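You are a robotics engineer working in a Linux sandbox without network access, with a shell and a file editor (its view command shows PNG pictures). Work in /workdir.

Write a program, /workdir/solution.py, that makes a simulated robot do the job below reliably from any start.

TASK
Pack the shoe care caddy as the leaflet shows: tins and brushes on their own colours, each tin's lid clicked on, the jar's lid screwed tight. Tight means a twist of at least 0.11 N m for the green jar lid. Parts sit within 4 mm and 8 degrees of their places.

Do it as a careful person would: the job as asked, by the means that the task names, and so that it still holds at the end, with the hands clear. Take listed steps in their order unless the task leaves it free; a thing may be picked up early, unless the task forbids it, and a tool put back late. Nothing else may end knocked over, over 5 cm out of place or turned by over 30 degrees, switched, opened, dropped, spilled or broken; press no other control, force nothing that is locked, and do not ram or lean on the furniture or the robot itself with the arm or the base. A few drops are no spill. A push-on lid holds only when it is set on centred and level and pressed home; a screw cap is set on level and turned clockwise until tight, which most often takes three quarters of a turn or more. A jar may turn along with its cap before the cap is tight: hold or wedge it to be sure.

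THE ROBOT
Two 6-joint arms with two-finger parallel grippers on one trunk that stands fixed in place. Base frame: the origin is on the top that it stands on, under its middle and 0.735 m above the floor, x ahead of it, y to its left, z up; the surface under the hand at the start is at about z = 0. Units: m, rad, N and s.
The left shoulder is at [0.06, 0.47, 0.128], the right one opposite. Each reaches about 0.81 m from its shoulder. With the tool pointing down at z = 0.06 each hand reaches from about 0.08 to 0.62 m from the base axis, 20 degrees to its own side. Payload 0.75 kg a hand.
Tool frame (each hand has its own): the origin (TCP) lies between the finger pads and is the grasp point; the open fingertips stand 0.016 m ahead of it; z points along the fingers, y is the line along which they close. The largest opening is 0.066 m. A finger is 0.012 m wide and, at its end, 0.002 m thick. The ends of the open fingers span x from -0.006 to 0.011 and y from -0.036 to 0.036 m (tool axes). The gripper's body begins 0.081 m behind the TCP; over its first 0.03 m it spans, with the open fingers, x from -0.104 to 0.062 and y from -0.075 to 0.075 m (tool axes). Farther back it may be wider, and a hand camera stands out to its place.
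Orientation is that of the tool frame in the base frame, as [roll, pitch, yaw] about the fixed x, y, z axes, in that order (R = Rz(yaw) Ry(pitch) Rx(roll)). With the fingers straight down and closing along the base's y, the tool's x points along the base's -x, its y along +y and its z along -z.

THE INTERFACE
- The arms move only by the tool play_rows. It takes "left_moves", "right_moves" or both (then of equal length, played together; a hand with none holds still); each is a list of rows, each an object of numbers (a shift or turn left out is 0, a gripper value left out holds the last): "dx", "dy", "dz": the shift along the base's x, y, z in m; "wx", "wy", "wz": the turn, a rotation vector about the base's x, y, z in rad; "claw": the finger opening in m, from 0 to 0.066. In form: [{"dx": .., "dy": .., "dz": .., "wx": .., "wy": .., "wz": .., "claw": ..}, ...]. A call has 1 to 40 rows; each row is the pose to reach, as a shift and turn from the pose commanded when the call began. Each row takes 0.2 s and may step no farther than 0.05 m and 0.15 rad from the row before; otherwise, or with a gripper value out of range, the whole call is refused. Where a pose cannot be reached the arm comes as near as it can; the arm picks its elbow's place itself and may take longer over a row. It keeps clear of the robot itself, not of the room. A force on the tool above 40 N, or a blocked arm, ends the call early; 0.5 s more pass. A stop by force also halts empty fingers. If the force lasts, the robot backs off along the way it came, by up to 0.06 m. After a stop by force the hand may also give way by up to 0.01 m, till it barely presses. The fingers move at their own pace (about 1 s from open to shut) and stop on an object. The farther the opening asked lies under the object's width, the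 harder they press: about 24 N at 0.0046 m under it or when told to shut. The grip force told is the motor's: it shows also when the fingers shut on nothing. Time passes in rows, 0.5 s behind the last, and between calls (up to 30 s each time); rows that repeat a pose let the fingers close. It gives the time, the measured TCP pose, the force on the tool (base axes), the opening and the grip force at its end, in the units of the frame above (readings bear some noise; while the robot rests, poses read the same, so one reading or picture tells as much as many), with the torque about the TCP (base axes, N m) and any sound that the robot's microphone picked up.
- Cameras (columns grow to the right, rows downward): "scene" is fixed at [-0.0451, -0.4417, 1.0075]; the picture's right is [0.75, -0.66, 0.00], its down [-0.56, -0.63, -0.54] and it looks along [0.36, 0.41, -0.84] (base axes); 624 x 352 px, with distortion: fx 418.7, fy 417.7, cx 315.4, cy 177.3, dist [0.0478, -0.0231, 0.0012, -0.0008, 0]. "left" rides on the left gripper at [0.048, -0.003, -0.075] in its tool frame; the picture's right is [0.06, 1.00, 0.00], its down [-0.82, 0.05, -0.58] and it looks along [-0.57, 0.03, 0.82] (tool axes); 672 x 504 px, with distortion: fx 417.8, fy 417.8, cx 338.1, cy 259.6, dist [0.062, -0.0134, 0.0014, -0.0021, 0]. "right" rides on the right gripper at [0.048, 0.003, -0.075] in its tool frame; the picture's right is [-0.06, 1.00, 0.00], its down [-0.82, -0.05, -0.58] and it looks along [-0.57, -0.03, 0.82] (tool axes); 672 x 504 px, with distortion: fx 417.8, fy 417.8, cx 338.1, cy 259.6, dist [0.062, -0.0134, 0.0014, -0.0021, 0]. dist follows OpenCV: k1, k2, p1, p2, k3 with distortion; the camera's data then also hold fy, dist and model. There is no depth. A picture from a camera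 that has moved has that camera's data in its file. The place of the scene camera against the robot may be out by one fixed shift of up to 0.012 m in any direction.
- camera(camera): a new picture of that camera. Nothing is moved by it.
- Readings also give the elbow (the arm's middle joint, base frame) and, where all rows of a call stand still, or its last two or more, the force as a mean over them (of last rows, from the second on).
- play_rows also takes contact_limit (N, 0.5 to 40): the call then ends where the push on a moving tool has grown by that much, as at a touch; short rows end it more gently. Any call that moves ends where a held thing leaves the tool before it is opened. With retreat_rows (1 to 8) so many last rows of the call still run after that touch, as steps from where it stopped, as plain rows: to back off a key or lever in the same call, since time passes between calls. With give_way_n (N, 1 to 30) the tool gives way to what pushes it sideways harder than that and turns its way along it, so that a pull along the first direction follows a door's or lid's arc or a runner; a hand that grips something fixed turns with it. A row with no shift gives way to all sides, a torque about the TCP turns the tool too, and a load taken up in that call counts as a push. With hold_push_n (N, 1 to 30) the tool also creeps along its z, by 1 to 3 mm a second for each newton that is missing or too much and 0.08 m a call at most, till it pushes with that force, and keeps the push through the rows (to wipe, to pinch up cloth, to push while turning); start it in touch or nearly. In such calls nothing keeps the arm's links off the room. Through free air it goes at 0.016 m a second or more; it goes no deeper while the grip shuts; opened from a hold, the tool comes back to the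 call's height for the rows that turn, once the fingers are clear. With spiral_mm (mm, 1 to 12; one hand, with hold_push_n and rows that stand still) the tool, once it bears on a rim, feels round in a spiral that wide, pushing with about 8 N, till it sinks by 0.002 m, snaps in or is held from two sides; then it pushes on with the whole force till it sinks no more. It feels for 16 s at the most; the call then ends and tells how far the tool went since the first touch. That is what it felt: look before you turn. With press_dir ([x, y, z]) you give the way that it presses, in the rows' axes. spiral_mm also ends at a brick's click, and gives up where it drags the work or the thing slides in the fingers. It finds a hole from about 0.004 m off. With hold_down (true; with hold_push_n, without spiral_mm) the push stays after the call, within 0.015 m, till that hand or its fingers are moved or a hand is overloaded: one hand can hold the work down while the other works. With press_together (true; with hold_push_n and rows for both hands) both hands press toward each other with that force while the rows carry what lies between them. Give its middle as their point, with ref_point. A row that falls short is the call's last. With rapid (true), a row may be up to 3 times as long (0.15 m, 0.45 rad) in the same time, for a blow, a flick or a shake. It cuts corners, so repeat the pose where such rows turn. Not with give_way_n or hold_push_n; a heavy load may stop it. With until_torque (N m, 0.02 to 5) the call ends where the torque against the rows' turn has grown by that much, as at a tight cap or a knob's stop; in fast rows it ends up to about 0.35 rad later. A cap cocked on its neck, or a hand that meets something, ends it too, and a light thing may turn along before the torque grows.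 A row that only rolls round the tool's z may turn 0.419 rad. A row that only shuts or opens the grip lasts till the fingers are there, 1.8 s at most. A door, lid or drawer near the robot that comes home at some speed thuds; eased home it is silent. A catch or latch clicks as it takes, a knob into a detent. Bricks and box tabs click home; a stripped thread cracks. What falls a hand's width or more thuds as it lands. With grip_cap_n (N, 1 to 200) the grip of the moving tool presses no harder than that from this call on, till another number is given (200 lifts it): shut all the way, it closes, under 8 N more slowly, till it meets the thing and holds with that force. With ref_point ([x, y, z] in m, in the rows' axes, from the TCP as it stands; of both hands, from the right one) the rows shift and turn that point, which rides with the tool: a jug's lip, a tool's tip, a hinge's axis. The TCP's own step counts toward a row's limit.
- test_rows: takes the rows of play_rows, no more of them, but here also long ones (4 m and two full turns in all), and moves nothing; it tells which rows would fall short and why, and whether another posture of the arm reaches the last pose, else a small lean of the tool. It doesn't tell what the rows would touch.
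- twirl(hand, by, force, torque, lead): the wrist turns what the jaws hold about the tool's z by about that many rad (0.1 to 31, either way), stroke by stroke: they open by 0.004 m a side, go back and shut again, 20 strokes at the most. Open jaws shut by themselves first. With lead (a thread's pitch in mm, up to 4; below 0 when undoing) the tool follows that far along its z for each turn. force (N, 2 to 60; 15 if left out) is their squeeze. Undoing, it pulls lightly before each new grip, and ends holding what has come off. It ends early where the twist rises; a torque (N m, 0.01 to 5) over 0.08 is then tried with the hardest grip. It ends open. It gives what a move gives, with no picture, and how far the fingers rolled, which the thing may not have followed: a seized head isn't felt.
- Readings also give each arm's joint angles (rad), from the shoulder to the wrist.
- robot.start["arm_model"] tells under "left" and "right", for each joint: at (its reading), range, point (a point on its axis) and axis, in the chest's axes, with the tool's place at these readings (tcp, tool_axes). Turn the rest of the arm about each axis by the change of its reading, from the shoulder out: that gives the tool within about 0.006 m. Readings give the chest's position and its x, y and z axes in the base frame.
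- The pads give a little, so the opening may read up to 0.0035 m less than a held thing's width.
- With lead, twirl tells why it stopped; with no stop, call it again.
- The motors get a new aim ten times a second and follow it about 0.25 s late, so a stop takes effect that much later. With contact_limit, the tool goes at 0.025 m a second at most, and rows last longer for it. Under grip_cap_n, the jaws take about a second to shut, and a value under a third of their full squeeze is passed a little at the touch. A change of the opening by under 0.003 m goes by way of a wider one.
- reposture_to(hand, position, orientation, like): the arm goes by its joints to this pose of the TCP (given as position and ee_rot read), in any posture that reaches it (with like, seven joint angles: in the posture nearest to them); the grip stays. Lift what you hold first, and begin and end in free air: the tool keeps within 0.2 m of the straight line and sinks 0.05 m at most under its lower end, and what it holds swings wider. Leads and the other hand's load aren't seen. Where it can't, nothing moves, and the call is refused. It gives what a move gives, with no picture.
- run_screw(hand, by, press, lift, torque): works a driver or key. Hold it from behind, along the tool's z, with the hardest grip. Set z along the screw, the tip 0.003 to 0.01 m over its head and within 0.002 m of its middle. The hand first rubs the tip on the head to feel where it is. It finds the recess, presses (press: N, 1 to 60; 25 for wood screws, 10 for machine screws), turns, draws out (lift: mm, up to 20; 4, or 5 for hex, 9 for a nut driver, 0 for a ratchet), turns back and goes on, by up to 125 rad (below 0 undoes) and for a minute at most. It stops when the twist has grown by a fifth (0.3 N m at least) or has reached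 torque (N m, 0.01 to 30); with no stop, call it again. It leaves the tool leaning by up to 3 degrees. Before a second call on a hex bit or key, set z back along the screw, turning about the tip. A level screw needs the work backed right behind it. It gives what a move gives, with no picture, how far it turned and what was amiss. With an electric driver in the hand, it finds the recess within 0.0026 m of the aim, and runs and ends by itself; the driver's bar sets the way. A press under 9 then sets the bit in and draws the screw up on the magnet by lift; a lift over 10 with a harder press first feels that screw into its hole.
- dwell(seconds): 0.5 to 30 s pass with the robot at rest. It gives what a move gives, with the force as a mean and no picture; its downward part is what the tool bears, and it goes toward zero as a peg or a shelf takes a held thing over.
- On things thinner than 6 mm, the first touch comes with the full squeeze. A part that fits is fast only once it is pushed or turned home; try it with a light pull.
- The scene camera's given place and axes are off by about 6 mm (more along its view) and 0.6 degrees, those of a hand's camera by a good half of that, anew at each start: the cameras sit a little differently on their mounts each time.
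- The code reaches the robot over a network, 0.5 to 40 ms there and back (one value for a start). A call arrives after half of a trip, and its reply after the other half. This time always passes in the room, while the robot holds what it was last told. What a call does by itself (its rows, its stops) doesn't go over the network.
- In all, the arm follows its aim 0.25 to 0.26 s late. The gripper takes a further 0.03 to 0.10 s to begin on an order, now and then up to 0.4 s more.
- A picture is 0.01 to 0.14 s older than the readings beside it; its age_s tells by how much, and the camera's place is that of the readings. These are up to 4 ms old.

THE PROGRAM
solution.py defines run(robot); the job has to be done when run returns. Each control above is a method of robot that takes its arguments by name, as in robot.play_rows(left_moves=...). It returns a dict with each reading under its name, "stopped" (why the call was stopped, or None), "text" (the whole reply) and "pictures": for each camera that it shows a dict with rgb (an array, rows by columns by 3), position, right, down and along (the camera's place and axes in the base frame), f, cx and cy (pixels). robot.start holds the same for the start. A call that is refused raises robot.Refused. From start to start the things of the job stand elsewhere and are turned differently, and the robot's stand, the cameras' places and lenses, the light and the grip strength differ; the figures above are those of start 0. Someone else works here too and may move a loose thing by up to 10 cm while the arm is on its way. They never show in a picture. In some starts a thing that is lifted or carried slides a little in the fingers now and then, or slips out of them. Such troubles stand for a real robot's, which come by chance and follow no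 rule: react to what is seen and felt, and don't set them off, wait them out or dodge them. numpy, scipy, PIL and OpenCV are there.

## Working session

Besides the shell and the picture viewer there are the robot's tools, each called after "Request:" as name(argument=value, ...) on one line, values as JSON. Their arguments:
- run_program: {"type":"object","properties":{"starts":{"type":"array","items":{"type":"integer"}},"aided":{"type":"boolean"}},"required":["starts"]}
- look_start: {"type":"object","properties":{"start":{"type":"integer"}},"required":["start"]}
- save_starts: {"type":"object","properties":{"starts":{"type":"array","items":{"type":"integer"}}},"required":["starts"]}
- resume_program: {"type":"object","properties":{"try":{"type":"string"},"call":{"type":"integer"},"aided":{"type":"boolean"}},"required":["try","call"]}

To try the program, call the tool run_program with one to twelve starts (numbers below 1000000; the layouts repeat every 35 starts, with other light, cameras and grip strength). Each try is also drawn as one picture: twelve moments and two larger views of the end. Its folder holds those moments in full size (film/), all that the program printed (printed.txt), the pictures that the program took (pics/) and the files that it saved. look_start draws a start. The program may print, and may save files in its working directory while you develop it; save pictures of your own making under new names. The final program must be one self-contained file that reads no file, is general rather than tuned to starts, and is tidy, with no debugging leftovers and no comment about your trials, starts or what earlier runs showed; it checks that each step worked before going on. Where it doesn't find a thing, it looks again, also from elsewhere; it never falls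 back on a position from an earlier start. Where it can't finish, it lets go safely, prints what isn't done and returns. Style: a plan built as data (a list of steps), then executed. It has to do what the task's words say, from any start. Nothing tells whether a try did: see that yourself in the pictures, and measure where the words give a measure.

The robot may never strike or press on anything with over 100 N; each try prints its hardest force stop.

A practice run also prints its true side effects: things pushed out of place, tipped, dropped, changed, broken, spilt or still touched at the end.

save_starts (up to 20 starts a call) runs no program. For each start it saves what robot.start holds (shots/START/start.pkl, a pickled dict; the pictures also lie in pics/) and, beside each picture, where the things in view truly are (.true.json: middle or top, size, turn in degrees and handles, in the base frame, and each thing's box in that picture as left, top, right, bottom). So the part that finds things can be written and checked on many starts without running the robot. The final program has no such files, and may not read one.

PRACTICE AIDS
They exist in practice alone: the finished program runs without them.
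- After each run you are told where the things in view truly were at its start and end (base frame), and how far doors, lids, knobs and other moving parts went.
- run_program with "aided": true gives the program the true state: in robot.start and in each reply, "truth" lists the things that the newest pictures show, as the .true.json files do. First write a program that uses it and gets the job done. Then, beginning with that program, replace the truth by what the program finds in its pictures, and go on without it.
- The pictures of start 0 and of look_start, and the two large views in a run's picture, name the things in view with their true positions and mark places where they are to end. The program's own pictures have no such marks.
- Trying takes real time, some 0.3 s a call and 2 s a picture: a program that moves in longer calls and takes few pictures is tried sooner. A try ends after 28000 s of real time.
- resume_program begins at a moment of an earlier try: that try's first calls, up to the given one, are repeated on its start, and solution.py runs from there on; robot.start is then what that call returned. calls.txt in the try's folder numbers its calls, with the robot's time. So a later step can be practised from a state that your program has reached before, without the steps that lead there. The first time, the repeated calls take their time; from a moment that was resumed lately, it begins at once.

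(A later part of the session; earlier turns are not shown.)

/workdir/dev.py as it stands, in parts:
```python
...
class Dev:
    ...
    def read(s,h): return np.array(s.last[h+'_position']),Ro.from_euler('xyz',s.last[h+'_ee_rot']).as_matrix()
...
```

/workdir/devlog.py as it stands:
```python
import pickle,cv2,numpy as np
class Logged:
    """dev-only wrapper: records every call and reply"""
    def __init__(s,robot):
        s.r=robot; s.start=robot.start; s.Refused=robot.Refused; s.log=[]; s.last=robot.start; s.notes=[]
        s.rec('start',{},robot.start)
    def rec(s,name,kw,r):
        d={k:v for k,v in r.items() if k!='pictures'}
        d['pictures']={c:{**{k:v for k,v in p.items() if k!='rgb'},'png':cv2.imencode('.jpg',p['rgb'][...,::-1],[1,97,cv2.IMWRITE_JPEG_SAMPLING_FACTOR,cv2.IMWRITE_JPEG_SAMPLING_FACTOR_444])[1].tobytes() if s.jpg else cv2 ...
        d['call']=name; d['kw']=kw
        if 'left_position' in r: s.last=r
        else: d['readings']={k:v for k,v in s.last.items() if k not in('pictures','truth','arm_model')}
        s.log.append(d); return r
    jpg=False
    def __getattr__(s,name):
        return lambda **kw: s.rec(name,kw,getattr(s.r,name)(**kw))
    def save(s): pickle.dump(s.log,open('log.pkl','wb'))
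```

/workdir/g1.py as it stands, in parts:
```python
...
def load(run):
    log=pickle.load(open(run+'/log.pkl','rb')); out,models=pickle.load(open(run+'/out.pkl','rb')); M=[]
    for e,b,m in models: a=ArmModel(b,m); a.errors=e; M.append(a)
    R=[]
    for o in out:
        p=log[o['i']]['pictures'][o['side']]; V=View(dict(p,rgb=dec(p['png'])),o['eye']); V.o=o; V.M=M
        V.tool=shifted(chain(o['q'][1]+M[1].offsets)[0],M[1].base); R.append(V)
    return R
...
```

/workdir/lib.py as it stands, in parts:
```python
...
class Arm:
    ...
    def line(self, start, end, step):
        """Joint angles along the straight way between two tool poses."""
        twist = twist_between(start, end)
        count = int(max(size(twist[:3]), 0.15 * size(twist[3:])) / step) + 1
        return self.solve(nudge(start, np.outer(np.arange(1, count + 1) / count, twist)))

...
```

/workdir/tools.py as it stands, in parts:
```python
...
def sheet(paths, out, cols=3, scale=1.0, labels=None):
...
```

```bash
cd /workdir && cat src/g_cell.py devx.py exp3.py
```

```text
# ---------------------------------------------------------------- the work cell

class Trouble(Exception):
    """A step did not go as meant; it may be tried anew."""


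STANDOFF = 0.045


def gape(width):
    """How far the fingers open to go round a width."""
    return min(width + 0.024, WIDE)


class Cell:
    """The two arms, what is known of the room around them, and moving and looking in it."""

    def __init__(self, robot):
        self.robot = robot
        self.arms = [Arm(robot, side) for side in ('left', 'right')]
        self.things, self.views = [], []

    def other(self, arm):
        return self.arms[arm is self.arms[0]]

    def bodies(self, without=()):
        """Everything that stands still, as shapes and their poses."""
        feet = [arm.model.base * [1, 1, 0] for arm in self.arms]
        fixed = [(shape, np.eye(4)) for shape in (TABLE, WALLS, LEAFLET, CADDY)]
        fixed += [(POLE, pose(np.mean(feet, 0) - 0.06 * X))] + [(PEDESTAL, pose(foot)) for foot in feet]
        return fixed + [(thing.shape, thing.frame) for thing in self.things
                        if thing.frame is not None and thing not in without]

    def gaps(self, arm, q, hand, without=()):
        """Room left at each posture: to each body and, last, to the other arm."""
        centres, radii = body_balls(arm, q, hand)
        other = self.other(arm)
        other_centres, other_radii = body_balls(other, other.q, hand_balls(WIDE))
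        return np.c_[gaps_to(self.bodies(without), centres, radii),
                     gap_between(centres, radii, other_centres[0], other_radii)]

    def route(self, arm, goal, hand):
        """A clear way by the joints to a posture: direct, else by way of raised hands; None if there is none."""
        start = arm.q
        needed = np.minimum(self.gaps(arm, [start, goal], hand) - 2 * MM, 0.02)

        def raised(q):
            stops = [q, *(arm.solve(shifted(arm.tool(q), height * Z)) for height in (0.04, 0.08, 0.13, 0.2)),
                     q - [0, 0.2, 0, 0, 0, 0], q - [0, 0.3, 0.25, 0, 0, 0], np.r_[q[0], arm.rest[1:]], arm.rest]
            return [stop for stop in stops if stop is q or strain(arm, stop) < np.inf]

        def clear(path):
            past = np.minimum(stride(path[:, None], np.array([start, goal])), 0.1)
            least = (needed + 0.15 * np.maximum(past - 0.02, 0)[..., None]).min(1)
            return (self.gaps(arm, path, hand) >= np.minimum(least, 0.018)).all()

        ups, downs = ([stop for stop in raised(end) if clear(through([end, stop], 0.01))] for end in (start, goal))
        ways = [[start, up, down, goal] for up in ups for down in downs]
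        for stops in sorted(ways, key=lambda way: stride(np.array(way[:-1]), np.array(way[1:])).sum()):
            if clear(through(stops[1:3], 0.012)):
                return through(stops, 0.03)
        return None

    def hand(self, arm, opening=None):
        """Balls round the gripper and what it holds."""
        hand, thing = hand_balls(arm.opening if opening is None else opening), arm.held
        if thing is None:
            return hand
        points = carry(arm.grip, thing.shape.skin[::len(thing.shape.skin) // 60])
        return np.vstack([hand, np.c_[points, np.full(len(points), 2 * MM)]])

    def travel(self, arm, goal, claw=None):
        path = self.route(arm, goal, self.hand(arm, max(claw or 0, arm.opening)))
        if path is None:
            raise Trouble('no clear way')
        arm.drift = np.eye(4)
        stopped = arm.follow(path, claw=claw)
        if stopped:
            raise Trouble(stopped)

    def glide(self, arm, tool, step=6 * MM, **options):
        """Moves the tool along a straight line; returns why it stopped, if it did."""
        path = arm.line(arm.tool(), tool, step)
        if not np.isfinite(path).all():
            raise Trouble('out of reach')
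        return arm.follow(path, **options)

    def look(self, arm):
        """Takes a picture, and learns from the caddy in it where the camera is."""
        picture = self.robot.camera(camera=arm.side)['pictures'][arm.side]
        expected, doubt = arm.model.expect(arm.q)
        view = View(picture, expected)
        tool = expected @ inverse(arm.model.mount)
        view.block([carry(tool, (corners + Y * arm.opening / 2) * [1, side, 1])
                    for corners in FINGER for side in (1, -1)])
        if arm.gain is None:
            pixels = view.rgb[view.free][::7].astype(float)
            low, high = np.percentile(pixels.sum(1), [82, 95])
            arm.gain = PAINTS['table'][0] / np.median(pixels[(pixels.sum(1) >= low) & (pixels.sum(1) <= high)], 0)
        view.read_colours(arm.gain)
        slopes = view.slopes(np.tile(view.rays(view.centre) * 0.3 + at(expected), (2, 1)), np.eye(2), at(expected))
        blur = np.sqrt(np.trace(slopes @ doubt @ slopes.T))
        others = [(thing.shape, thing.frame) for thing in self.things if thing.frame is not None]
        others += [(arm.held.shape, tool @ arm.grip)] if arm.held else []
        for attempt in range(4 if blur > 4 else 1):
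            frame = np.eye(4)
            if blur > 4:
                frame = climb(lambda frames: colour_match(view, CADDY, frames, 1500), frame, doubt * (1 + attempt),
                              at(expected), 12, 200)[1]
            frame, known, share = fit_edges(view, CADDY, frame, 2 * doubt, others, at(expected),
                                            (12, 8, 8, 5, 3, 2, 2)[2 * (blur < 2):])
            if share > 0.75:
                view.eye = inverse(frame) @ expected
                arm.model.learn(arm.q, view.eye, known)
                break
        view.info = (blur, share, twist_between(expected, inverse(frame) @ expected))
        arm.drift = view.eye @ inverse(arm.model.expect(arm.q)[0])
        self.views.append(view)
        return view

    def costs(self, arm, thing, frames, lift, which=slice(None)):
        """What it costs to take or leave a thing at each pose by each grip, and the tool's best pose for that."""
        kind = thing.kind
        tools = frames[:, None, None] @ kind.twins[:, None] @ kind.grips[which]
        stops = np.stack([tools, shifted(tools, lift * Z), tools @ pose(-STANDOFF * Z)], -3)
        q = arm.solve(stops)
        lean = np.arccos(np.clip(-tools[..., 2, 2], -1, 1))
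        cost = strain(arm, q).max(-1) + lean ** 2 + np.maximum(tools[..., 2, 0], 0) + kind.costs[which]
        cost[(lean > 1.65) | ~(np.ptp(q, axis=-2).max(-1) < 0.9)] = np.inf
        for width in np.unique(kind.widths[which]):
            pick = np.isfinite(cost) & (kind.widths[which] == width)
            if pick.any():
                gaps = self.gaps(arm, q[pick].reshape(-1, 6), hand_balls(gape(width)), [thing])
                gaps = gaps.reshape(pick.sum(), 3, -1).min(1)
                crowding = 0.5 * (np.maximum(1 - gaps / 0.016, 0) ** 2).sum(1)
                cost[pick] += np.where(gaps.min(1) > 0.5 * MM, crowding, np.inf)
        best = cost.argmin(1)[:, None]
        return cost.min(1), np.take_along_axis(tools, best[..., None, None], 1)[:, 0]
import sys,pickle,time; sys.path.insert(0,'/workdir')
from devlog import Logged
np.set_printoptions(linewidth=200,suppress=True,precision=1)
LOG=open('notes.txt','w',buffering=1)
def say(*a): print(*a,file=LOG)
def aimed(arm,target,dist,yaw,tilt,pix=(0,-0.12)):
    M=arm.model.mount; ray=axes_of(M)@unit(np.r_[pix,1]); off=np.arctan2(-ray[0],ray[2])
    R=tool_axes(yaw,tilt-off); return pose(np.array(target)-R@(at(M)+ray*dist),R)
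def snap(V,items,name):
    im=V.rgb[...,::-1].copy()
    for S,F,col in items:
        for u in V.contour(S,F,[(s,f) for s,f,_ in items if s is not S])[1]: cv2.circle(im,tuple(np.rint(u*8).astype(int).tolist()),6,col,-1,cv2.LINE_AA,3)
    cv2.imwrite(name+'.jpg',im[::-1,::-1])
TN={'first dauber':'dauber brush','second dauber':'dauber brush','horn':'pocket horn','eraser':'suede eraser','stick':'proofing stick','black brush':'black travel brush','beige brush':'beige travel brush','jar':'shoe cream jar','jar lid':'green jar lid'}
for c in('red','blue','yellow'): TN[c+' tin']=c+' wax tin'; TN[c+' lid']=c+' wax lid'
def setup(robot):
    robot=Logged(robot); robot.jpg=True; C=Cell(robot); L,R=C.arms
    for A in (R,L): C.travel(A,A.rest)
    for A in (L,R):
        sg=-1 if A is L else 1
        for tgt,d,yaw,tilt in [((0,0,.03),.38,20,30),((0,0,.03),.33,90,30),((0,-.08,.03),.3,-20,25),((0,-.05,.03),.3,50,50),((0,-.1,.03),.27,140,25),((0,-.12,.03),.35,-70,25),((0,.0,.03),.22,10,45)]:
            q=A.solve(aimed(A,np.array(tgt)*[1,sg,1],d,sg*yaw*DEG,tilt*DEG))
            if not strain(A,q)<np.inf or C.gaps(A,q,hand_balls(WIDE)).min()<.02: continue
            C.travel(A,q); C.look(A)
        C.travel(A,A.rest)
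    off=(L.shoulder-L.model.base+R.shoulder-R.model.base)/2
    C.off=np.array([min((.358,.308),key=lambda x:abs(x-off[0])),min((.042,-.008),key=lambda x:abs(x-off[1])),0])
    T={}
    for d in robot.log:
        for t in d.get('truth') or []: T[t['name'],tuple(t['centre'])]=t
    T=list(T.values()); C.things=parts_list()
    for th in C.things:
        c=[t for t in T if t['name']==TN[th.name]]
        if not c: continue
        t=c[0]; T.remove(t); th.tilt=t['tilt']
        th.frame=pose(np.array(t['centre'])-C.off-th.shape.middle[2]*Z,about(Z,t['yaw']*DEG))
    b=Thing('block',Kind(BLOCK,2,[],[(25,X,45,0)]),(0,0,0),0); b.frame=pose((.094,-.285,.008)); C.things.append(b)
    C.by={t.name:t for t in C.things}
    return robot,C
def truth(robot,C,name):
    for d in robot.log[::-1]:
        if d.get('truth'):
            return [((np.array(t['centre'])-C.off)*1e3,t['yaw'],t['tilt']) for t in d['truth'] if t['name']==TN.get(name,name)]
N=[0]
def pic(C,A,items,tag):
    N[0]+=1; snap(C.views[-1],[(CADDY,np.eye(4),(255,255,0))]+[(s,f,(0,255,0)) for s,f in items],f'p{N[0]:03d}_{tag}')
def refit(C,A,th,doubt=None):
    V=C.look(A); oth=[(t.shape,t.frame) for t in C.things if t is not th and t.frame is not None]+[(CADDY,pose(-.001*Z))]
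    F,H,sh=fit_edges(V,th.shape,th.frame,spread([.002,.002,.001],[.01,.01,.03]) if doubt is None else doubt,oth,None,(10,7,5,3,2))
    say('  refit',th.name,'cad %.2f'%V.info[1],'sh %.2f'%sh,twist_between(th.frame,F)*1e3); th.frame=F; pic(C,A,[(th.shape,F)],'see'); return sh
def inhand(C,A,tag='hand'):
    V=C.look(A); th=A.held; T=A.tool(); Rr=np.kron(np.eye(2),axes_of(T)); D=Rr@spread([.002,.0007,.002],[.025,.08,.03])@Rr.T
    F,H,sh=fit_edges(V,th.shape,T@A.grip,D,[(CADDY,pose(-.001*Z))],carry(T,PAD[None])[0],(16,10,7,5,3,2))
    g=inverse(T)@F; say('  inhand cad %.2f'%V.info[1],'sh %.2f'%sh,'slip',twist_between(A.grip,g)*1e3,'vs home',twist_between(th.home,F)[:3]*1e3,'tilt',F[:2,2]*1e3,'op %.1f'%(A.opening*1e3)); A.grip=g; pic(C,A,[(th.shape,F)],tag); return F
def pick(C,A,th,gi,T):
    w=th.kind.widths[gi]; rel=inverse(th.frame)@T
    C.travel(A,A.solve(T@pose(-STANDOFF*Z)),gape(w)); refit(C,A,th)
    T=th.frame@rel; C.glide(A,T); e=twist_between(T,A.tool())*1e3
    if size(e[:3])>1.5: C.glide(A,T)
    say('  at pick',e,twist_between(T,A.tool())*1e3); A.claw(0); say('  opening %.1f'%(A.opening*1e3),A.reply[A.side+'_grip_force'])
    A.held,A.grip=th,inverse(A.tool())@th.frame; A.grip[1,3]-=carry(A.grip,np.array([[0,0,(rel@np.r_[PAD,1])[2]]]))[0,1]; th.frame=None
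def direct(C,th,goal,lift=.03,arms=None,mask=None):
    best=(np.inf,)
    for A in arms or C.arms:
        c1,t1=C.costs(A,th,th.frame[None],lift); c2,t2=C.costs(A,th,goal[None],max(th.rim-goal[2,3],0)+.015); c=(c1+c2)[0]
        if mask is not None: c=np.where(mask,c,np.inf)
        i=c.argmin()
        if c[i]<best[0]: best=(c[i],A,i,t1[0,i],t2[0,i])
    return best
def aimfor(A,goal,T2):
    """tool pose that puts the held thing on goal (nearest twin to planned T2)"""
    k=A.held.kind; F=T2@A.grip
    if k.turns==ROUND:
        ax=np.cross(F[:3,2],goal[:3,2]); return pose(at(goal),spin(ax)@axes_of(F))@inverse(A.grip)
    G=goal@k.twins; return G[size(twist_between(F,G)[:,3:]).argmin()]@inverse(A.grip)
def force(A): return np.array(A.reply[A.side+'_ft_force'])
def run(robot):
    robot,C=setup(robot); L,R=C.arms
    try:
        for name in ('red tin','blue tin'):
            th=C.by[name]
            if th.frame is None or th.tilt: continue
            p=direct(C,th,th.home,arms=[L]); say(name,p[0])
            if p[0]==np.inf: continue
            _,A,gi,T1,T2=p; pick(C,A,th,gi,T1); C.glide(A,shifted(A.tool(),.03*Z)); inhand(C,A)
            depth=th.rim-th.home[2,3]
            C.travel(A,A.solve(shifted(aimfor(A,th.home,T2),(depth+.012)*Z))); inhand(C,A)
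            for off in ([0,0],[1.5,0],[0,1.5],[-2.5,0],[0,-2.5],[0,0]):
                off=np.r_[off,0]*MM; say(' try',off*1e3)
                for k in range(2):
                    C.glide(A,shifted(aimfor(A,th.home,T2),off+(depth+.004)*Z),.003); F=inhand(C,A)
                C.glide(A,shifted(aimfor(A,th.home,T2),off-.001*Z),.002); say('  down',at(A.tool()@A.grip)*1e3-at(th.home)*1e3,force(A)); F=inhand(C,A,'down')
                if F[2,3]>th.home[2,3]+.004:
                    A.reply=robot.play_rows(left_moves=[{}]*3,hold_push_n=5,spiral_mm=4,press_dir=[0,0,-1]); A.slack*=0
                    say('  spiral',A.reply['stopped'],A.reply['text'][:400].replace('\n',' | ')); F=inhand(C,A,'spiral')
                say('  truth',truth(robot,C,name))
                C.glide(A,shifted(A.tool(),.016*Z),.003); inhand(C,A)
            C.glide(A,shifted(aimfor(A,th.home,T2),(depth+.004)*Z),.003); inhand(C,A); C.glide(A,aimfor(A,th.home,T2),.002)
            A.claw(gape(.05)); th.frame=A.tool()@A.grip; A.held=None; C.glide(A,A.tool()@pose(-STANDOFF*Z)); refit(C,A,th); say('  truth',truth(robot,C,name))
    finally: robot.save()
```

```bash
cd /workdir && grep -v "^  inhand" runs/010_start19/notes.txt | cut -c1-420; echo; grep -A2 "  down" runs/010_start19/notes.txt | grep inhand | cut -c1-200; ls runs/010_start19 | head -100 | tr '\n' ' '; cat devlog.py tools.py fake.py dump.py
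```

```text
red tin 0.362855288630377
  refit red tin cad 0.78 sh 0.92 [ 0.2  0.7  0.2  3.4  3.5 -0.1]
  at pick [-1.8  1.8  0.3 -1.9  0.8  0.6] [-0.7  0.4  0.3  0.1  1.2  1.8]
  opening 48.8 20.9
 try [0. 0. 0.]
  down [ 0.3 -0.5 -0.7] [ 3.  -3.7 -0.9]
  truth [(array([-59., 114.,  33.]), 0.0, 0)]
 try [1.5 0.  0. ]
  down [0.8 1.1 0.4] [-3.5  4.2 -2. ]
  truth [(array([-59., 116.,  34.]), 0.0, 0)]
 try [0.  1.5 0. ]
  down [-0.8  0.8 -1. ] [-1.6  0.9 -1.3]
  truth [(array([-60., 115.,  33.]), 0.0, 0)]
 try [-2.5  0.   0. ]
  down [-0.7 -1.   5.7] [ 2.4 -0.1  5.8]
  spiral stopped in row 3 (left hand): it sank and bears again, or is held from two sides; the commanded pose is now the measured one t: 157.2 | left_position: [0.2993, 0.1547, 0.0492] | left_ee_rot: [-3.105, 0.033, 3.128] | left_ft_force: [-1.2, 1.0, 2.0] | left_mean force: [6.07, 0.98, 8.12] | left_moment: [0.08, -0.11, 0.03] | left_opening: 0.0488 | left_grip_force: 20.9 | left_joint angles: [0.923, 0.243, 0.0, 1.
  truth [(array([-60., 114.,  33.]), 0.0, 2)]
 try [ 0.  -2.5  0. ]
  down [ 1.9 -4.7  6.6] [-0.8  0.2  9.5]
  spiral stopped in row 3 (left hand): it sank and bears again, or is held from two sides; the commanded pose is now the measured one t: 175.7 | left_position: [0.2995, 0.1545, 0.0484] | left_ee_rot: [-3.114, 0.056, 3.122] | left_ft_force: [0.3, 0.0, 1.4] | left_mean force: [0.37, 0.4, 8.89] | left_moment: [0.05, -0.1, -0.07] | left_opening: 0.049 | left_grip_force: 21.2 | left_joint angles: [0.935, 0.241, 0.0, 1.881
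  truth [(array([-60., 114.,  34.]), -1.0, 3)]
 try [0. 0. 0.]
  down [-0.5  0.5  2.3] [-2.6  3.6  5.1]
  spiral stopped in row 3 (left hand): it sank and bears again, or is held from two sides; the commanded pose is now the measured one t: 199.7 | left_position: [0.2993, 0.1552, 0.0464] | left_ee_rot: [-3.14, 0.058, 3.129] | left_ft_force: [-0.8, 1.7, 1.4] | left_mean force: [-0.21, 0.4, 9.12] | left_moment: [-0.02, -0.03, -0.07] | left_opening: 0.0488 | left_grip_force: 21.3 | left_joint angles: [0.944, 0.255, 0.0, 1
  truth [(array([-59., 115.,  33.]), -1.0, 0)]
  refit red tin cad 0.96 sh 0.82 [-1.1  0.7 -2.2  1.8  2.9 -1.3]
  truth [(array([-59., 115.,  33.]), -2.0, 0)]
blue tin 0.3706747432751841
  refit blue tin cad 1.00 sh 0.88 [-0.3  0.3  0.2  4.  -1.1 -2.5]
  at pick [-0.4 -0.7  0.2 -5.4 -0.4 -5.1] [-0.4 -0.7  0.2 -5.4 -0.4 -5.1]
  opening 48.3 20.4
 try [0. 0. 0.]
  down [-0.1 -1.8  3.1] [-2.   2.7 -1.5]
  truth [(array([-59.,  38.,  37.]), -165.0, 0)]
 try [1.5 0.  0. ]
  down [ 1.  -0.2 -0.6] [-3.3  4.3 -3.2]
  truth [(array([-58.,  39.,  33.]), -165.0, 0)]
 try [0.  1.5 0. ]
  down [-1.2  0.3 -1.4] [ 4.  -4.7  2.8]
  truth [(array([-60.,  40.,  33.]), -165.0, 0)]
 try [-2.5  0.   0. ]
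  down [-0.5  0.9  2.3] [-2.7  7.3 -3.5]
  truth [(array([-60.,  40.,  36.]), -165.0, 1)]
 try [ 0.  -2.5  0. ]
  down [ 0.9 -4.9  7.4] [ 3.1 -4.7  8.5]
  spiral stopped in row 3 (left hand): it sank and bears again, or is held from two sides; the commanded pose is now the measured one t: 281.2 | left_position: [0.2963, 0.0758, 0.0534] | left_ee_rot: [3.133, 0.03, 1.292] | left_ft_force: [-3.0, 3.5, -2.3] | left_mean force: [-1.85, 3.6, 9.2] | left_moment: [-0.21, -0.17, 0.04] | left_opening: 0.0483 | left_grip_force: 20.3 | left_joint angles: [1.025, 0.435, 0.0, 1.5
  truth [(array([-59.,  38.,  38.]), -162.0, 14)]
 try [0. 0. 0.]
  down [-1.   0.8 -0.2] [-4.7  8.5 -2.5]
  truth [(array([-60.,  39.,  33.]), -162.0, 1)]
  refit blue tin cad 0.89 sh 0.52 [-0.  -0.5 -2.9  1.5 -0.5 -0.2]
  truth [(array([-58.,  39.,  33.]), -162.0, 0)]

  inhand cad 0.89 sh 0.72 slip [ 0.2  0.1 -0.  -1.2  4.9  4.9] vs home [ 0.3 -0.6 -1. ] tilt [4.2 2.9] op 48.8
  inhand cad 0.92 sh 0.77 slip [ 0.3 -0.2 -0.1  5.5  8.9 -2.5] vs home [ 0.4  0.6 -0.1] tilt [4.  5.4] op 48.8
  inhand cad 0.91 sh 0.78 slip [ 0.2 -0.1  0.   3.2  7.3 -1.5] vs home [-0.3  0.3 -1. ] tilt [6.1 7.5] op 48.8
  inhand cad 0.92 sh 0.77 slip [ 1.2 -0.3 -0.7 20.7 74.8 -2.3] vs home [-1.8 -1.   6.2] tilt [65.7 25.6] op 48.8
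  inhand cad 0.95 sh 0.81 slip [ 0.1 -0.2 -0.6 17.8 -0.8 -2.6] vs home [ 1.4 -5.6  7.4] tilt [-9. 32.] op 49.0
  inhand cad 1.00 sh 0.37 slip [ -0.4   0.1  -1.9  11.1 -50.    2.2] vs home [-0.2 -0.1  5.1] tilt [-51.9  12.1] op 49.0
  inhand cad 0.90 sh 0.71 slip [ 0.3 -0.  -0.  -2.5 11.2 -0.1] vs home [-0.3 -1.   3.6] tilt [-9.5 -2.2] op 48.3
  inhand cad 0.83 sh 0.76 slip [ 0.2 -0.1 -0.   2.9  7.7 -1.9] vs home [ 1.  -0.2 -0.8] tilt [ 3.9 -7.6] op 48.3
  inhand cad 0.83 sh 0.74 slip [ 0.2  0.  -0.1 -2.3  8.3  0.1] vs home [-0.7  0.2 -0.9] tilt [-3.2 -5. ] op 48.3
  inhand cad 0.87 sh 0.76 slip [ 0.3  0.  -0.1 -1.9 11.1 -2.1] vs home [-0.5  0.6  2.5] tilt [-13.4  -6.4] op 48.3
  inhand cad 0.85 sh 0.75 slip [ -0.8   0.1  -0.4  -8.7 -60.5   0.9] vs home [ 0.6 -5.2  7.3] tilt [ 2.3 71.9] op 48.3
  inhand cad 0.88 sh 0.68 slip [-0.1 -0.2  0.3  8.9 -2.6  3.2] vs home [-1.2  0.3 -0.4] tilt [11.1  3.2] op 48.3
calls.txt film film.png log.pkl notes.txt p001_see.jpg p002_hand.jpg p003_hand.jpg p004_hand.jpg p005_hand.jpg p006_down.jpg p007_hand.jpg p008_hand.jpg p009_hand.jpg p010_down.jpg p011_hand.jpg p012_hand.jpg p013_hand.jpg p014_down.jpg p015_hand.jpg p016_hand.jpg p017_hand.jpg p018_down.jpg p019_spiral.jpg p020_hand.jpg p021_hand.jpg p022_hand.jpg p023_down.jpg p024_spiral.jpg p025_hand.jpg p026_hand.jpg p027_hand.jpg p028_down.jpg p029_spiral.jpg p030_hand.jpg p031_hand.jpg p032_see.jpg p033_see.jpg p034_hand.jpg p035_hand.jpg p036_hand.jpg p037_hand.jpg p038_down.jpg p039_hand.jpg p040_hand.jpg p041_hand.jpg p042_down.jpg p043_hand.jpg p044_hand.jpg p045_hand.jpg p046_down.jpg p047_hand.jpg p048_hand.jpg p049_hand.jpg p050_down.jpg p051_hand.jpg p052_hand.jpg p053_hand.jpg p054_down.jpg p055_spiral.jpg p056_hand.jpg p057_hand.jpg p058_hand.jpg p059_down.jpg p060_hand.jpg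 p061_hand.jpg p062_see.jpg pics printed.txt solution.py import pickle,cv2,numpy as np
class Logged:
    """dev-only wrapper: records every call and reply"""
    def __init__(s,robot):
        s.r=robot; s.start=robot.start; s.Refused=robot.Refused; s.log=[]; s.last=robot.start; s.notes=[]
        s.rec('start',{},robot.start)
    def rec(s,name,kw,r):
        d={k:v for k,v in r.items() if k!='pictures'}
        d['pictures']={c:{**{k:v for k,v in p.items() if k!='rgb'},'png':cv2.imencode('.jpg',p['rgb'][...,::-1],[1,97,cv2.IMWRITE_JPEG_SAMPLING_FACTOR,cv2.IMWRITE_JPEG_SAMPLING_FACTOR_444])[1].tobytes() if s.jpg else cv2.imencode('.png',p['rgb'][...,::-1])[1].tobytes()} for c,p in r.get('pictures',{}).items()}
        d['call']=name; d['kw']=kw
        if 'left_position' in r: s.last=r
        else: d['readings']={k:v for k,v in s.last.items() if k not in('pictures','truth','arm_model')}
        s.log.append(d); return r
    jpg=False
    def __getattr__(s,name):
        return lambda **kw: s.rec(name,kw,getattr(s.r,name)(**kw))
    def save(s): pickle.dump(s.log,open('log.pkl','wb'))
import cv2, numpy as np, json, pickle, glob
def sheet(paths, out, cols=3, scale=1.0, labels=None):
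    ims=[]
    for i,p in enumerate(paths):
        im=cv2.imread(p) if isinstance(p,str) else p.copy()
        if scale!=1: im=cv2.resize(im,None,fx=scale,fy=scale,interpolation=cv2.INTER_CUBIC if scale>1 else cv2.INTER_AREA)
        lab=labels[i] if labels else (p if isinstance(p,str) else str(i))
        cv2.putText(im,str(lab)[-40:],(3,14),0,0.45,(0,0,255),1,cv2.LINE_AA)
        ims.append(im)
    h=max(i.shape[0] for i in ims); w=max(i.shape[1] for i in ims)
    rows=(len(ims)+cols-1)//cols
    S=np.zeros((rows*h,cols*w,3),np.uint8)
    for k,im in enumerate(ims):
        S[k//cols*h:k//cols*h+im.shape[0],k%cols*w:k%cols*w+im.shape[1]]=im
    cv2.imwrite(out,S)
def loadlog(p):
    L=pickle.load(open(p,'rb')); out=[]
    for i,d in enumerate(L):
        for c,q in d['pictures'].items():
            v=dict(q); v['cam']=c; v['i']=i; v['rd']=d.get('readings',d); v['truth']=d.get('truth'); v['cmd']=d.get('cmd')
            v['rgb']=cv2.imdecode(np.frombuffer(q['png'],np.uint8),1)[...,::-1].copy(); out.append(v)
    return out
def crop(img,x0,y0,x1,y1,k=3,grid=20):
    im=cv2.resize(np.ascontiguousarray(img[y0:y1,x0:x1]),None,fx=k,fy=k,interpolation=cv2.INTER_CUBIC)
    if grid:
        for x in range(-(-x0//grid)*grid,x1,grid):
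            X=int((x-x0+.5)*k); cv2.line(im,(X,0),(X,8),(255,0,255),1); cv2.putText(im,str(x),(X-10,20),0,0.35,(255,0,255),1)
        for y in range(-(-y0//grid)*grid,y1,grid):
            Y=int((y-y0+.5)*k); cv2.line(im,(0,Y),(8,Y),(255,0,255),1); cv2.putText(im,str(y),(10,Y+4),0,0.35,(255,0,255),1)
    return im
import pickle,numpy as np,sys,cv2
import solution as S
class Fake:
    Refused=Exception
    def __init__(s,k): s.start=pickle.load(open(f'/workdir/shots/{k}/start.pkl','rb'))
    def camera(s,camera): return dict(pictures={camera:s.start['pictures'][camera]})
def follow(self,path,**kw):
    q=np.zeros(7); q[S.REAL_JOINTS]=np.atleast_2d(path)[-1]*self.mirror; self.reply=dict(self.reply,**{self.side+'_joint angles':q})
S.Arm.follow=follow
class V: info=(0,0,np.zeros(6)); eye=None
S.Cell.look=lambda s,a:V
import os; os.chdir('/tmp'); S.run(Fake(int(sys.argv[1])))
import json,glob,collections
T={}
for s in range(40):
    d={}
    for c in ['scene','left','right']:
        for t in json.load(open(f'shots/{s}/pics/000_{c}.true.json'))['things']:
            k=(t['name'],tuple(t.get('centre',[])))
            d[k]=t
    T[s]=list(d.values())
json.dump(T,open('truth_all.json','w'))
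names=sorted({t['name'] for s in T for t in T[s]})
print(names)
for n in names:
    print('==',n, [t['size'] for t in T[0] if t['name']==n][:1])
    out=[]
    for s in range(35):
        for t in T[s]:
            if t['name']==n:
                c=t['centre']
                out.append(f"{s}:({c[0]*1000:.0f},{c[1]*1000:.0f},{c[2]*1000:.0f})y{t['yaw']:.0f}"+(f" T{t['tilt']}" if t['tilt'] else ''))
    print(' '.join(out))
print({k for s in T for t in T[s] for k in t})
print([ (s,len(T[s])) for s in T if len(T[s])!=16])
```

```bash
cd /workdir && python3 dump.py | head -150 | cut -c1-200
```

```text
['beige travel brush', 'black travel brush', 'blue wax lid', 'blue wax tin', 'blue work board', 'dauber brush', 'drying block', 'green jar lid', 'pocket horn', 'proofing stick', 'red wax lid', 'red wa
== beige travel brush [[0.12, 0.04, 0.034]]
0:(555,-248,20)y-94 T81 1:(196,-327,23)y67 T10 2:(318,-329,25)y-96 3:(483,-378,25)y163 4:(220,-314,25)y-108 5:(358,-330,25)y-69 6:(314,-268,25)y-88 7:(436,-404,24)y113 T7 8:(205,-360,25)y-41 T9 9:(211
== black travel brush [[0.12, 0.04, 0.034]]
0:(292,-218,25)y-88 2:(199,-358,24)y42 T8 3:(200,-197,24)y-141 T8 4:(346,-210,25)y35 5:(233,-245,25)y12 6:(195,-278,25)y-16 7:(232,-210,25)y-81 8:(292,-218,25)y-88 9:(345,-193,25)y-171 10:(328,-475,17
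== blue wax lid [[0.054, 0.054, 0.01]]
0:(318,463,13)y148 1:(425,548,5)y140 2:(416,464,13)y112 3:(257,268,13)y22 4:(264,546,5)y60 5:(206,265,13)y38 T17 6:(220,410,13)y-102 7:(227,447,13)y-172 8:(201,316,11)y-115 T15 9:(378,458,13)y-90 10:(
== blue wax tin [[0.05, 0.05, 0.022]]
0:(387,264,19)y-90 1:(443,419,19)y9 2:(498,442,19)y156 3:(552,307,11)y56 4:(212,44,19)y-138 5:(202,-4,18)y-56 T18 6:(253,266,19)y125 7:(200,372,17)y-7 T16 8:(403,570,11)y150 9:(214,316,19)y-117 10:(14
== blue work board []
4:(367,42,4)y-90 19:(367,42,4)y-90 26:(367,42,4)y-90
== dauber brush [[0.026, 0.026, 0.104]]
0:(513,138,60)y64 0:(515,-26,60)y129 1:(152,-71,10)y96 T86 1:(304,-330,60)y152 2:(511,149,60)y-81 2:(501,-32,60)y-107 3:(534,-224,52)y20 3:(228,-359,60)y66 4:(554,-224,52)y52 4:(353,-415,52)y-58 5:(15
== drying block [[0.165, 0.045, 0.03]]
0:(452,-243,23)y-90 1:(452,-243,23)y-90 2:(452,-243,23)y-90 6:(402,-293,23)y-90 7:(452,-243,23)y-90 11:(452,-243,23)y-90 16:(452,-243,23)y-90 20:(452,-243,23)y-90 29:(402,-243,23)y-90
== green jar lid [[0.041, 0.041, 0.014]]
0:(509,357,15)y-105 1:(538,432,12)y-39 T16 2:(550,317,7)y171 3:(320,364,15)y-6 4:(374,348,15)y10 5:(446,332,15)y-109 6:(445,218,15)y-2 7:(597,319,7)y18 8:(532,381,13)y105 T21 9:(477,411,15)y-96 10:(22
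== pocket horn [[0.038, 0.008, 0.12]]
0:(449,-299,72)y-90 T2 1:(449,-299,72)y-90 T2 2:(449,-299,72)y-90 T2 3:(449,-299,72)y-90 T2 4:(449,-299,72)y-90 T2 5:(449,-349,72)y-90 T2 6:(399,-349,72)y-90 T2 7:(449,-299,72)y-90 T2 8:(449,-299,72)y
== proofing stick [[0.026, 0.026, 0.078]]
0:(220,-207,47)y61 1:(500,-71,47)y-100 2:(159,-191,13)y-90 T90 3:(225,-289,47)y152 4:(344,-308,47)y61 5:(514,-361,47)y120 6:(523,-383,13)y91 T90 7:(514,-132,47)y72 8:(234,-207,47)y-176 9:(514,-229,47)
== red wax lid [[0.054, 0.054, 0.01]]
0:(498,268,13)y-104 1:(376,250,13)y0 2:(203,112,12)y108 T16 3:(201,348,11)y-82 T14 4:(279,383,13)y144 5:(214,382,13)y33 6:(411,385,13)y30 7:(480,443,13)y109 8:(202,144,12)y-107 T15 9:(563,328,5)y39 10
== red wax tin [[0.05, 0.05, 0.022]]
0:(450,497,16)y-112 T12 1:(218,479,19)y78 2:(383,374,19)y98 3:(298,499,15)y68 T12 4:(600,362,11)y-142 5:(558,442,11)y24 6:(449,280,19)y94 7:(332,415,19)y28 8:(411,444,19)y158 9:(319,575,11)y99 10:(465
== shoe care caddy []
3:(358,42,31)y-90 4:(358,42,31)y-90 5:(358,-8,31)y-90 8:(358,42,31)y-90 9:(358,42,31)y-90 10:(308,-8,31)y-90 12:(358,42,31)y-90 13:(358,42,31)y-90 14:(358,42,31)y-90 15:(308,-8,31)y-90 17:(308,-8,31)y
== shoe cream jar [[0.044, 0.044, 0.049]]
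0:(264,267,33)y-79 1:(550,326,28)y180 T12 2:(489,242,33)y173 3:(622,390,25)y8 5:(362,341,33)y43 6:(339,213,33)y144 7:(191,169,30)y165 T12 8:(457,260,33)y-153 9:(428,316,33)y131 10:(432,394,33)y-86 11:
== suede eraser [[0.04, 0.02, 0.058]]
0:(469,-442,10)y21 T90 1:(175,-148,14)y-133 T95 2:(408,-387,37)y-144 3:(221,-112,37)y-32 4:(421,-384,37)y18 5:(238,-470,29)y163 6:(166,-196,37)y-36 7:(168,-52,10)y97 T90 8:(511,-203,37)y-134 9:(571,-3
== yellow wax lid [[0.054, 0.054, 0.01]]
0:(202,345,12)y-27 T15 1:(272,373,13)y-149 2:(202,419,12)y124 T15 3:(201,79,11)y152 T15 4:(449,334,13)y172 5:(327,481,5)y-99 6:(149,327,11)y89 T14 7:(369,260,13)y-23 8:(299,264,13)y-60 9:(331,324,13)y
== yellow wax tin [[0.05, 0.05, 0.022]]
0:(384,364,19)y-170 1:(211,273,19)y-16 2:(195,508,11)y39 3:(467,495,16)y-60 T13 4:(375,438,19)y89 5:(605,288,11)y-65 6:(146,177,16)y-45 T14 7:(457,294,19)y150 8:(237,441,19)y135 9:(192,134,16)y13 T13 
{'foot_top_z', 'yaw', 'box', 'name', 'size', 'tilt', 'centre'}
[(1, 15)]
```

```bash
cd /workdir && cat > lay.py <<'E'
import json,numpy as np,cv2
T=json.load(open('truth_all.json'))
import lib
col={'beige travel brush':(85,145,190),'black travel brush':(20,20,20),'blue wax lid':(255,140,90),'blue wax tin':(160,60,0),'red wax lid':(110,110,255),'red wax tin':(0,0,170),'yellow wax lid':(90,240,255),'yellow wax tin':(0,160,200),'dauber brush':(255,0,255),'green jar lid':(0,160,0),'shoe cream jar':(255,255,255),'pocket horn':(0,120,255),'proofing stick':(160,160,0),'suede eraser':(130,30,100)}
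ims=[]
for s in range(35):
    L=T[str(s)]; h=[t for t in L if t['name']=='pocket horn'][0]['centre']; off=np.array(h[:2])-[.091,-.341]
    im=np.full((230,390,3),190,np.uint8); k=300
    P=lambda x,y:(int(195-y*k),int(120-x*k))
    def poly(c,sz,yaw,co,th=-1):
        R=np.array([[np.cos(yaw),-np.sin(yaw)],[np.sin(yaw),np.cos(yaw)]]); p=np.array([[1,1],[-1,1],[-1,-1],[1,-1]])*np.array(sz)/2@R.T+c
        cv2.fillConvexPoly(im,np.array([P(*q) for q in p]),co)
    poly((.009,0),(.319,.879),0,(160,150,140)); poly((0,0),(.194,.32),0,(62,100,148)); poly((.284,0),(.194,.42),0,(230,230,230)); poly((.094,-.285),(.045,.165),0,(120,170,210))
    cv2.circle(im,P(-off[0],-off[1]),int(.052*k),(90,90,90),-1)
    for sg in(1,-1): cv2.circle(im,P(.06-off[0],sg*.47-off[1]),int(.1*k),(90,90,90),-1)
    cv2.line(im,P(.4,.605),P(-.4,.605),(0,0,0),2)
    for t in L:
        if t['name'] not in col: continue
        c=np.array(t['centre'][:2])-off; sz=t['size']; co=col[t['name']]
        if t['tilt']>60 and 'travel' not in t['name']:
            poly(c,(sz[0],sz[2]),np.radians(t['yaw']),co); cv2.putText(im,'L',P(*c),0,.4,(0,0,255),1)
        elif abs(sz[0]-sz[1])<.001 and t['name']!='shoe cream jar': cv2.circle(im,P(*c),int(sz[0]/2*k),co,-1)
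        else: poly(c,sz[:2],np.radians(t['yaw']),co)
    cv2.putText(im,str(s),(3,14),0,.5,(0,0,0),1); ims.append(im)
from tools import sheet
sheet(ims,'v/lay.png',cols=5,labels=['']*35)
E
python3 lay.py
```

```text
Traceback (most recent call last):
  File "/workdir/lay.py", line 7, in <module>
    L=T[str(s)]; h=[t for t in L if t['name']=='pocket horn'][0]['centre']; off=np.array(h[:2])-[.091,-.341]
                   ~~~~~~~~~~~~~~~~~~~~~~~~~~~~~~~~~~~~~~~~~~^^^
IndexError: list index out of range
```

View /workdir/v/lay.png

```text
The path /workdir/v/lay.png does not exist. Please provide a valid path.
```

```bash
cd /workdir && python3 - <<'E'
import re
s=open('lay.py').read()
s=s.replace("h=[t for t in L if t['name']=='pocket horn'][0]['centre']; off=np.array(h[:2])-[.091,-.341]","""h=[t for t in L if t['name']=='pocket horn']; c=[t for t in L if t['name']=='shoe care caddy']
    off=np.array(h[0]['centre'][:2])-[.091,-.341] if h else np.array(c[0]['centre'][:2]) if c else np.array([.358,.042])
    if not h: print(s,'no horn',bool(c))""")
open('lay.py','w').write(s)
E
python3 lay.py
```

```text
26 no horn True
```

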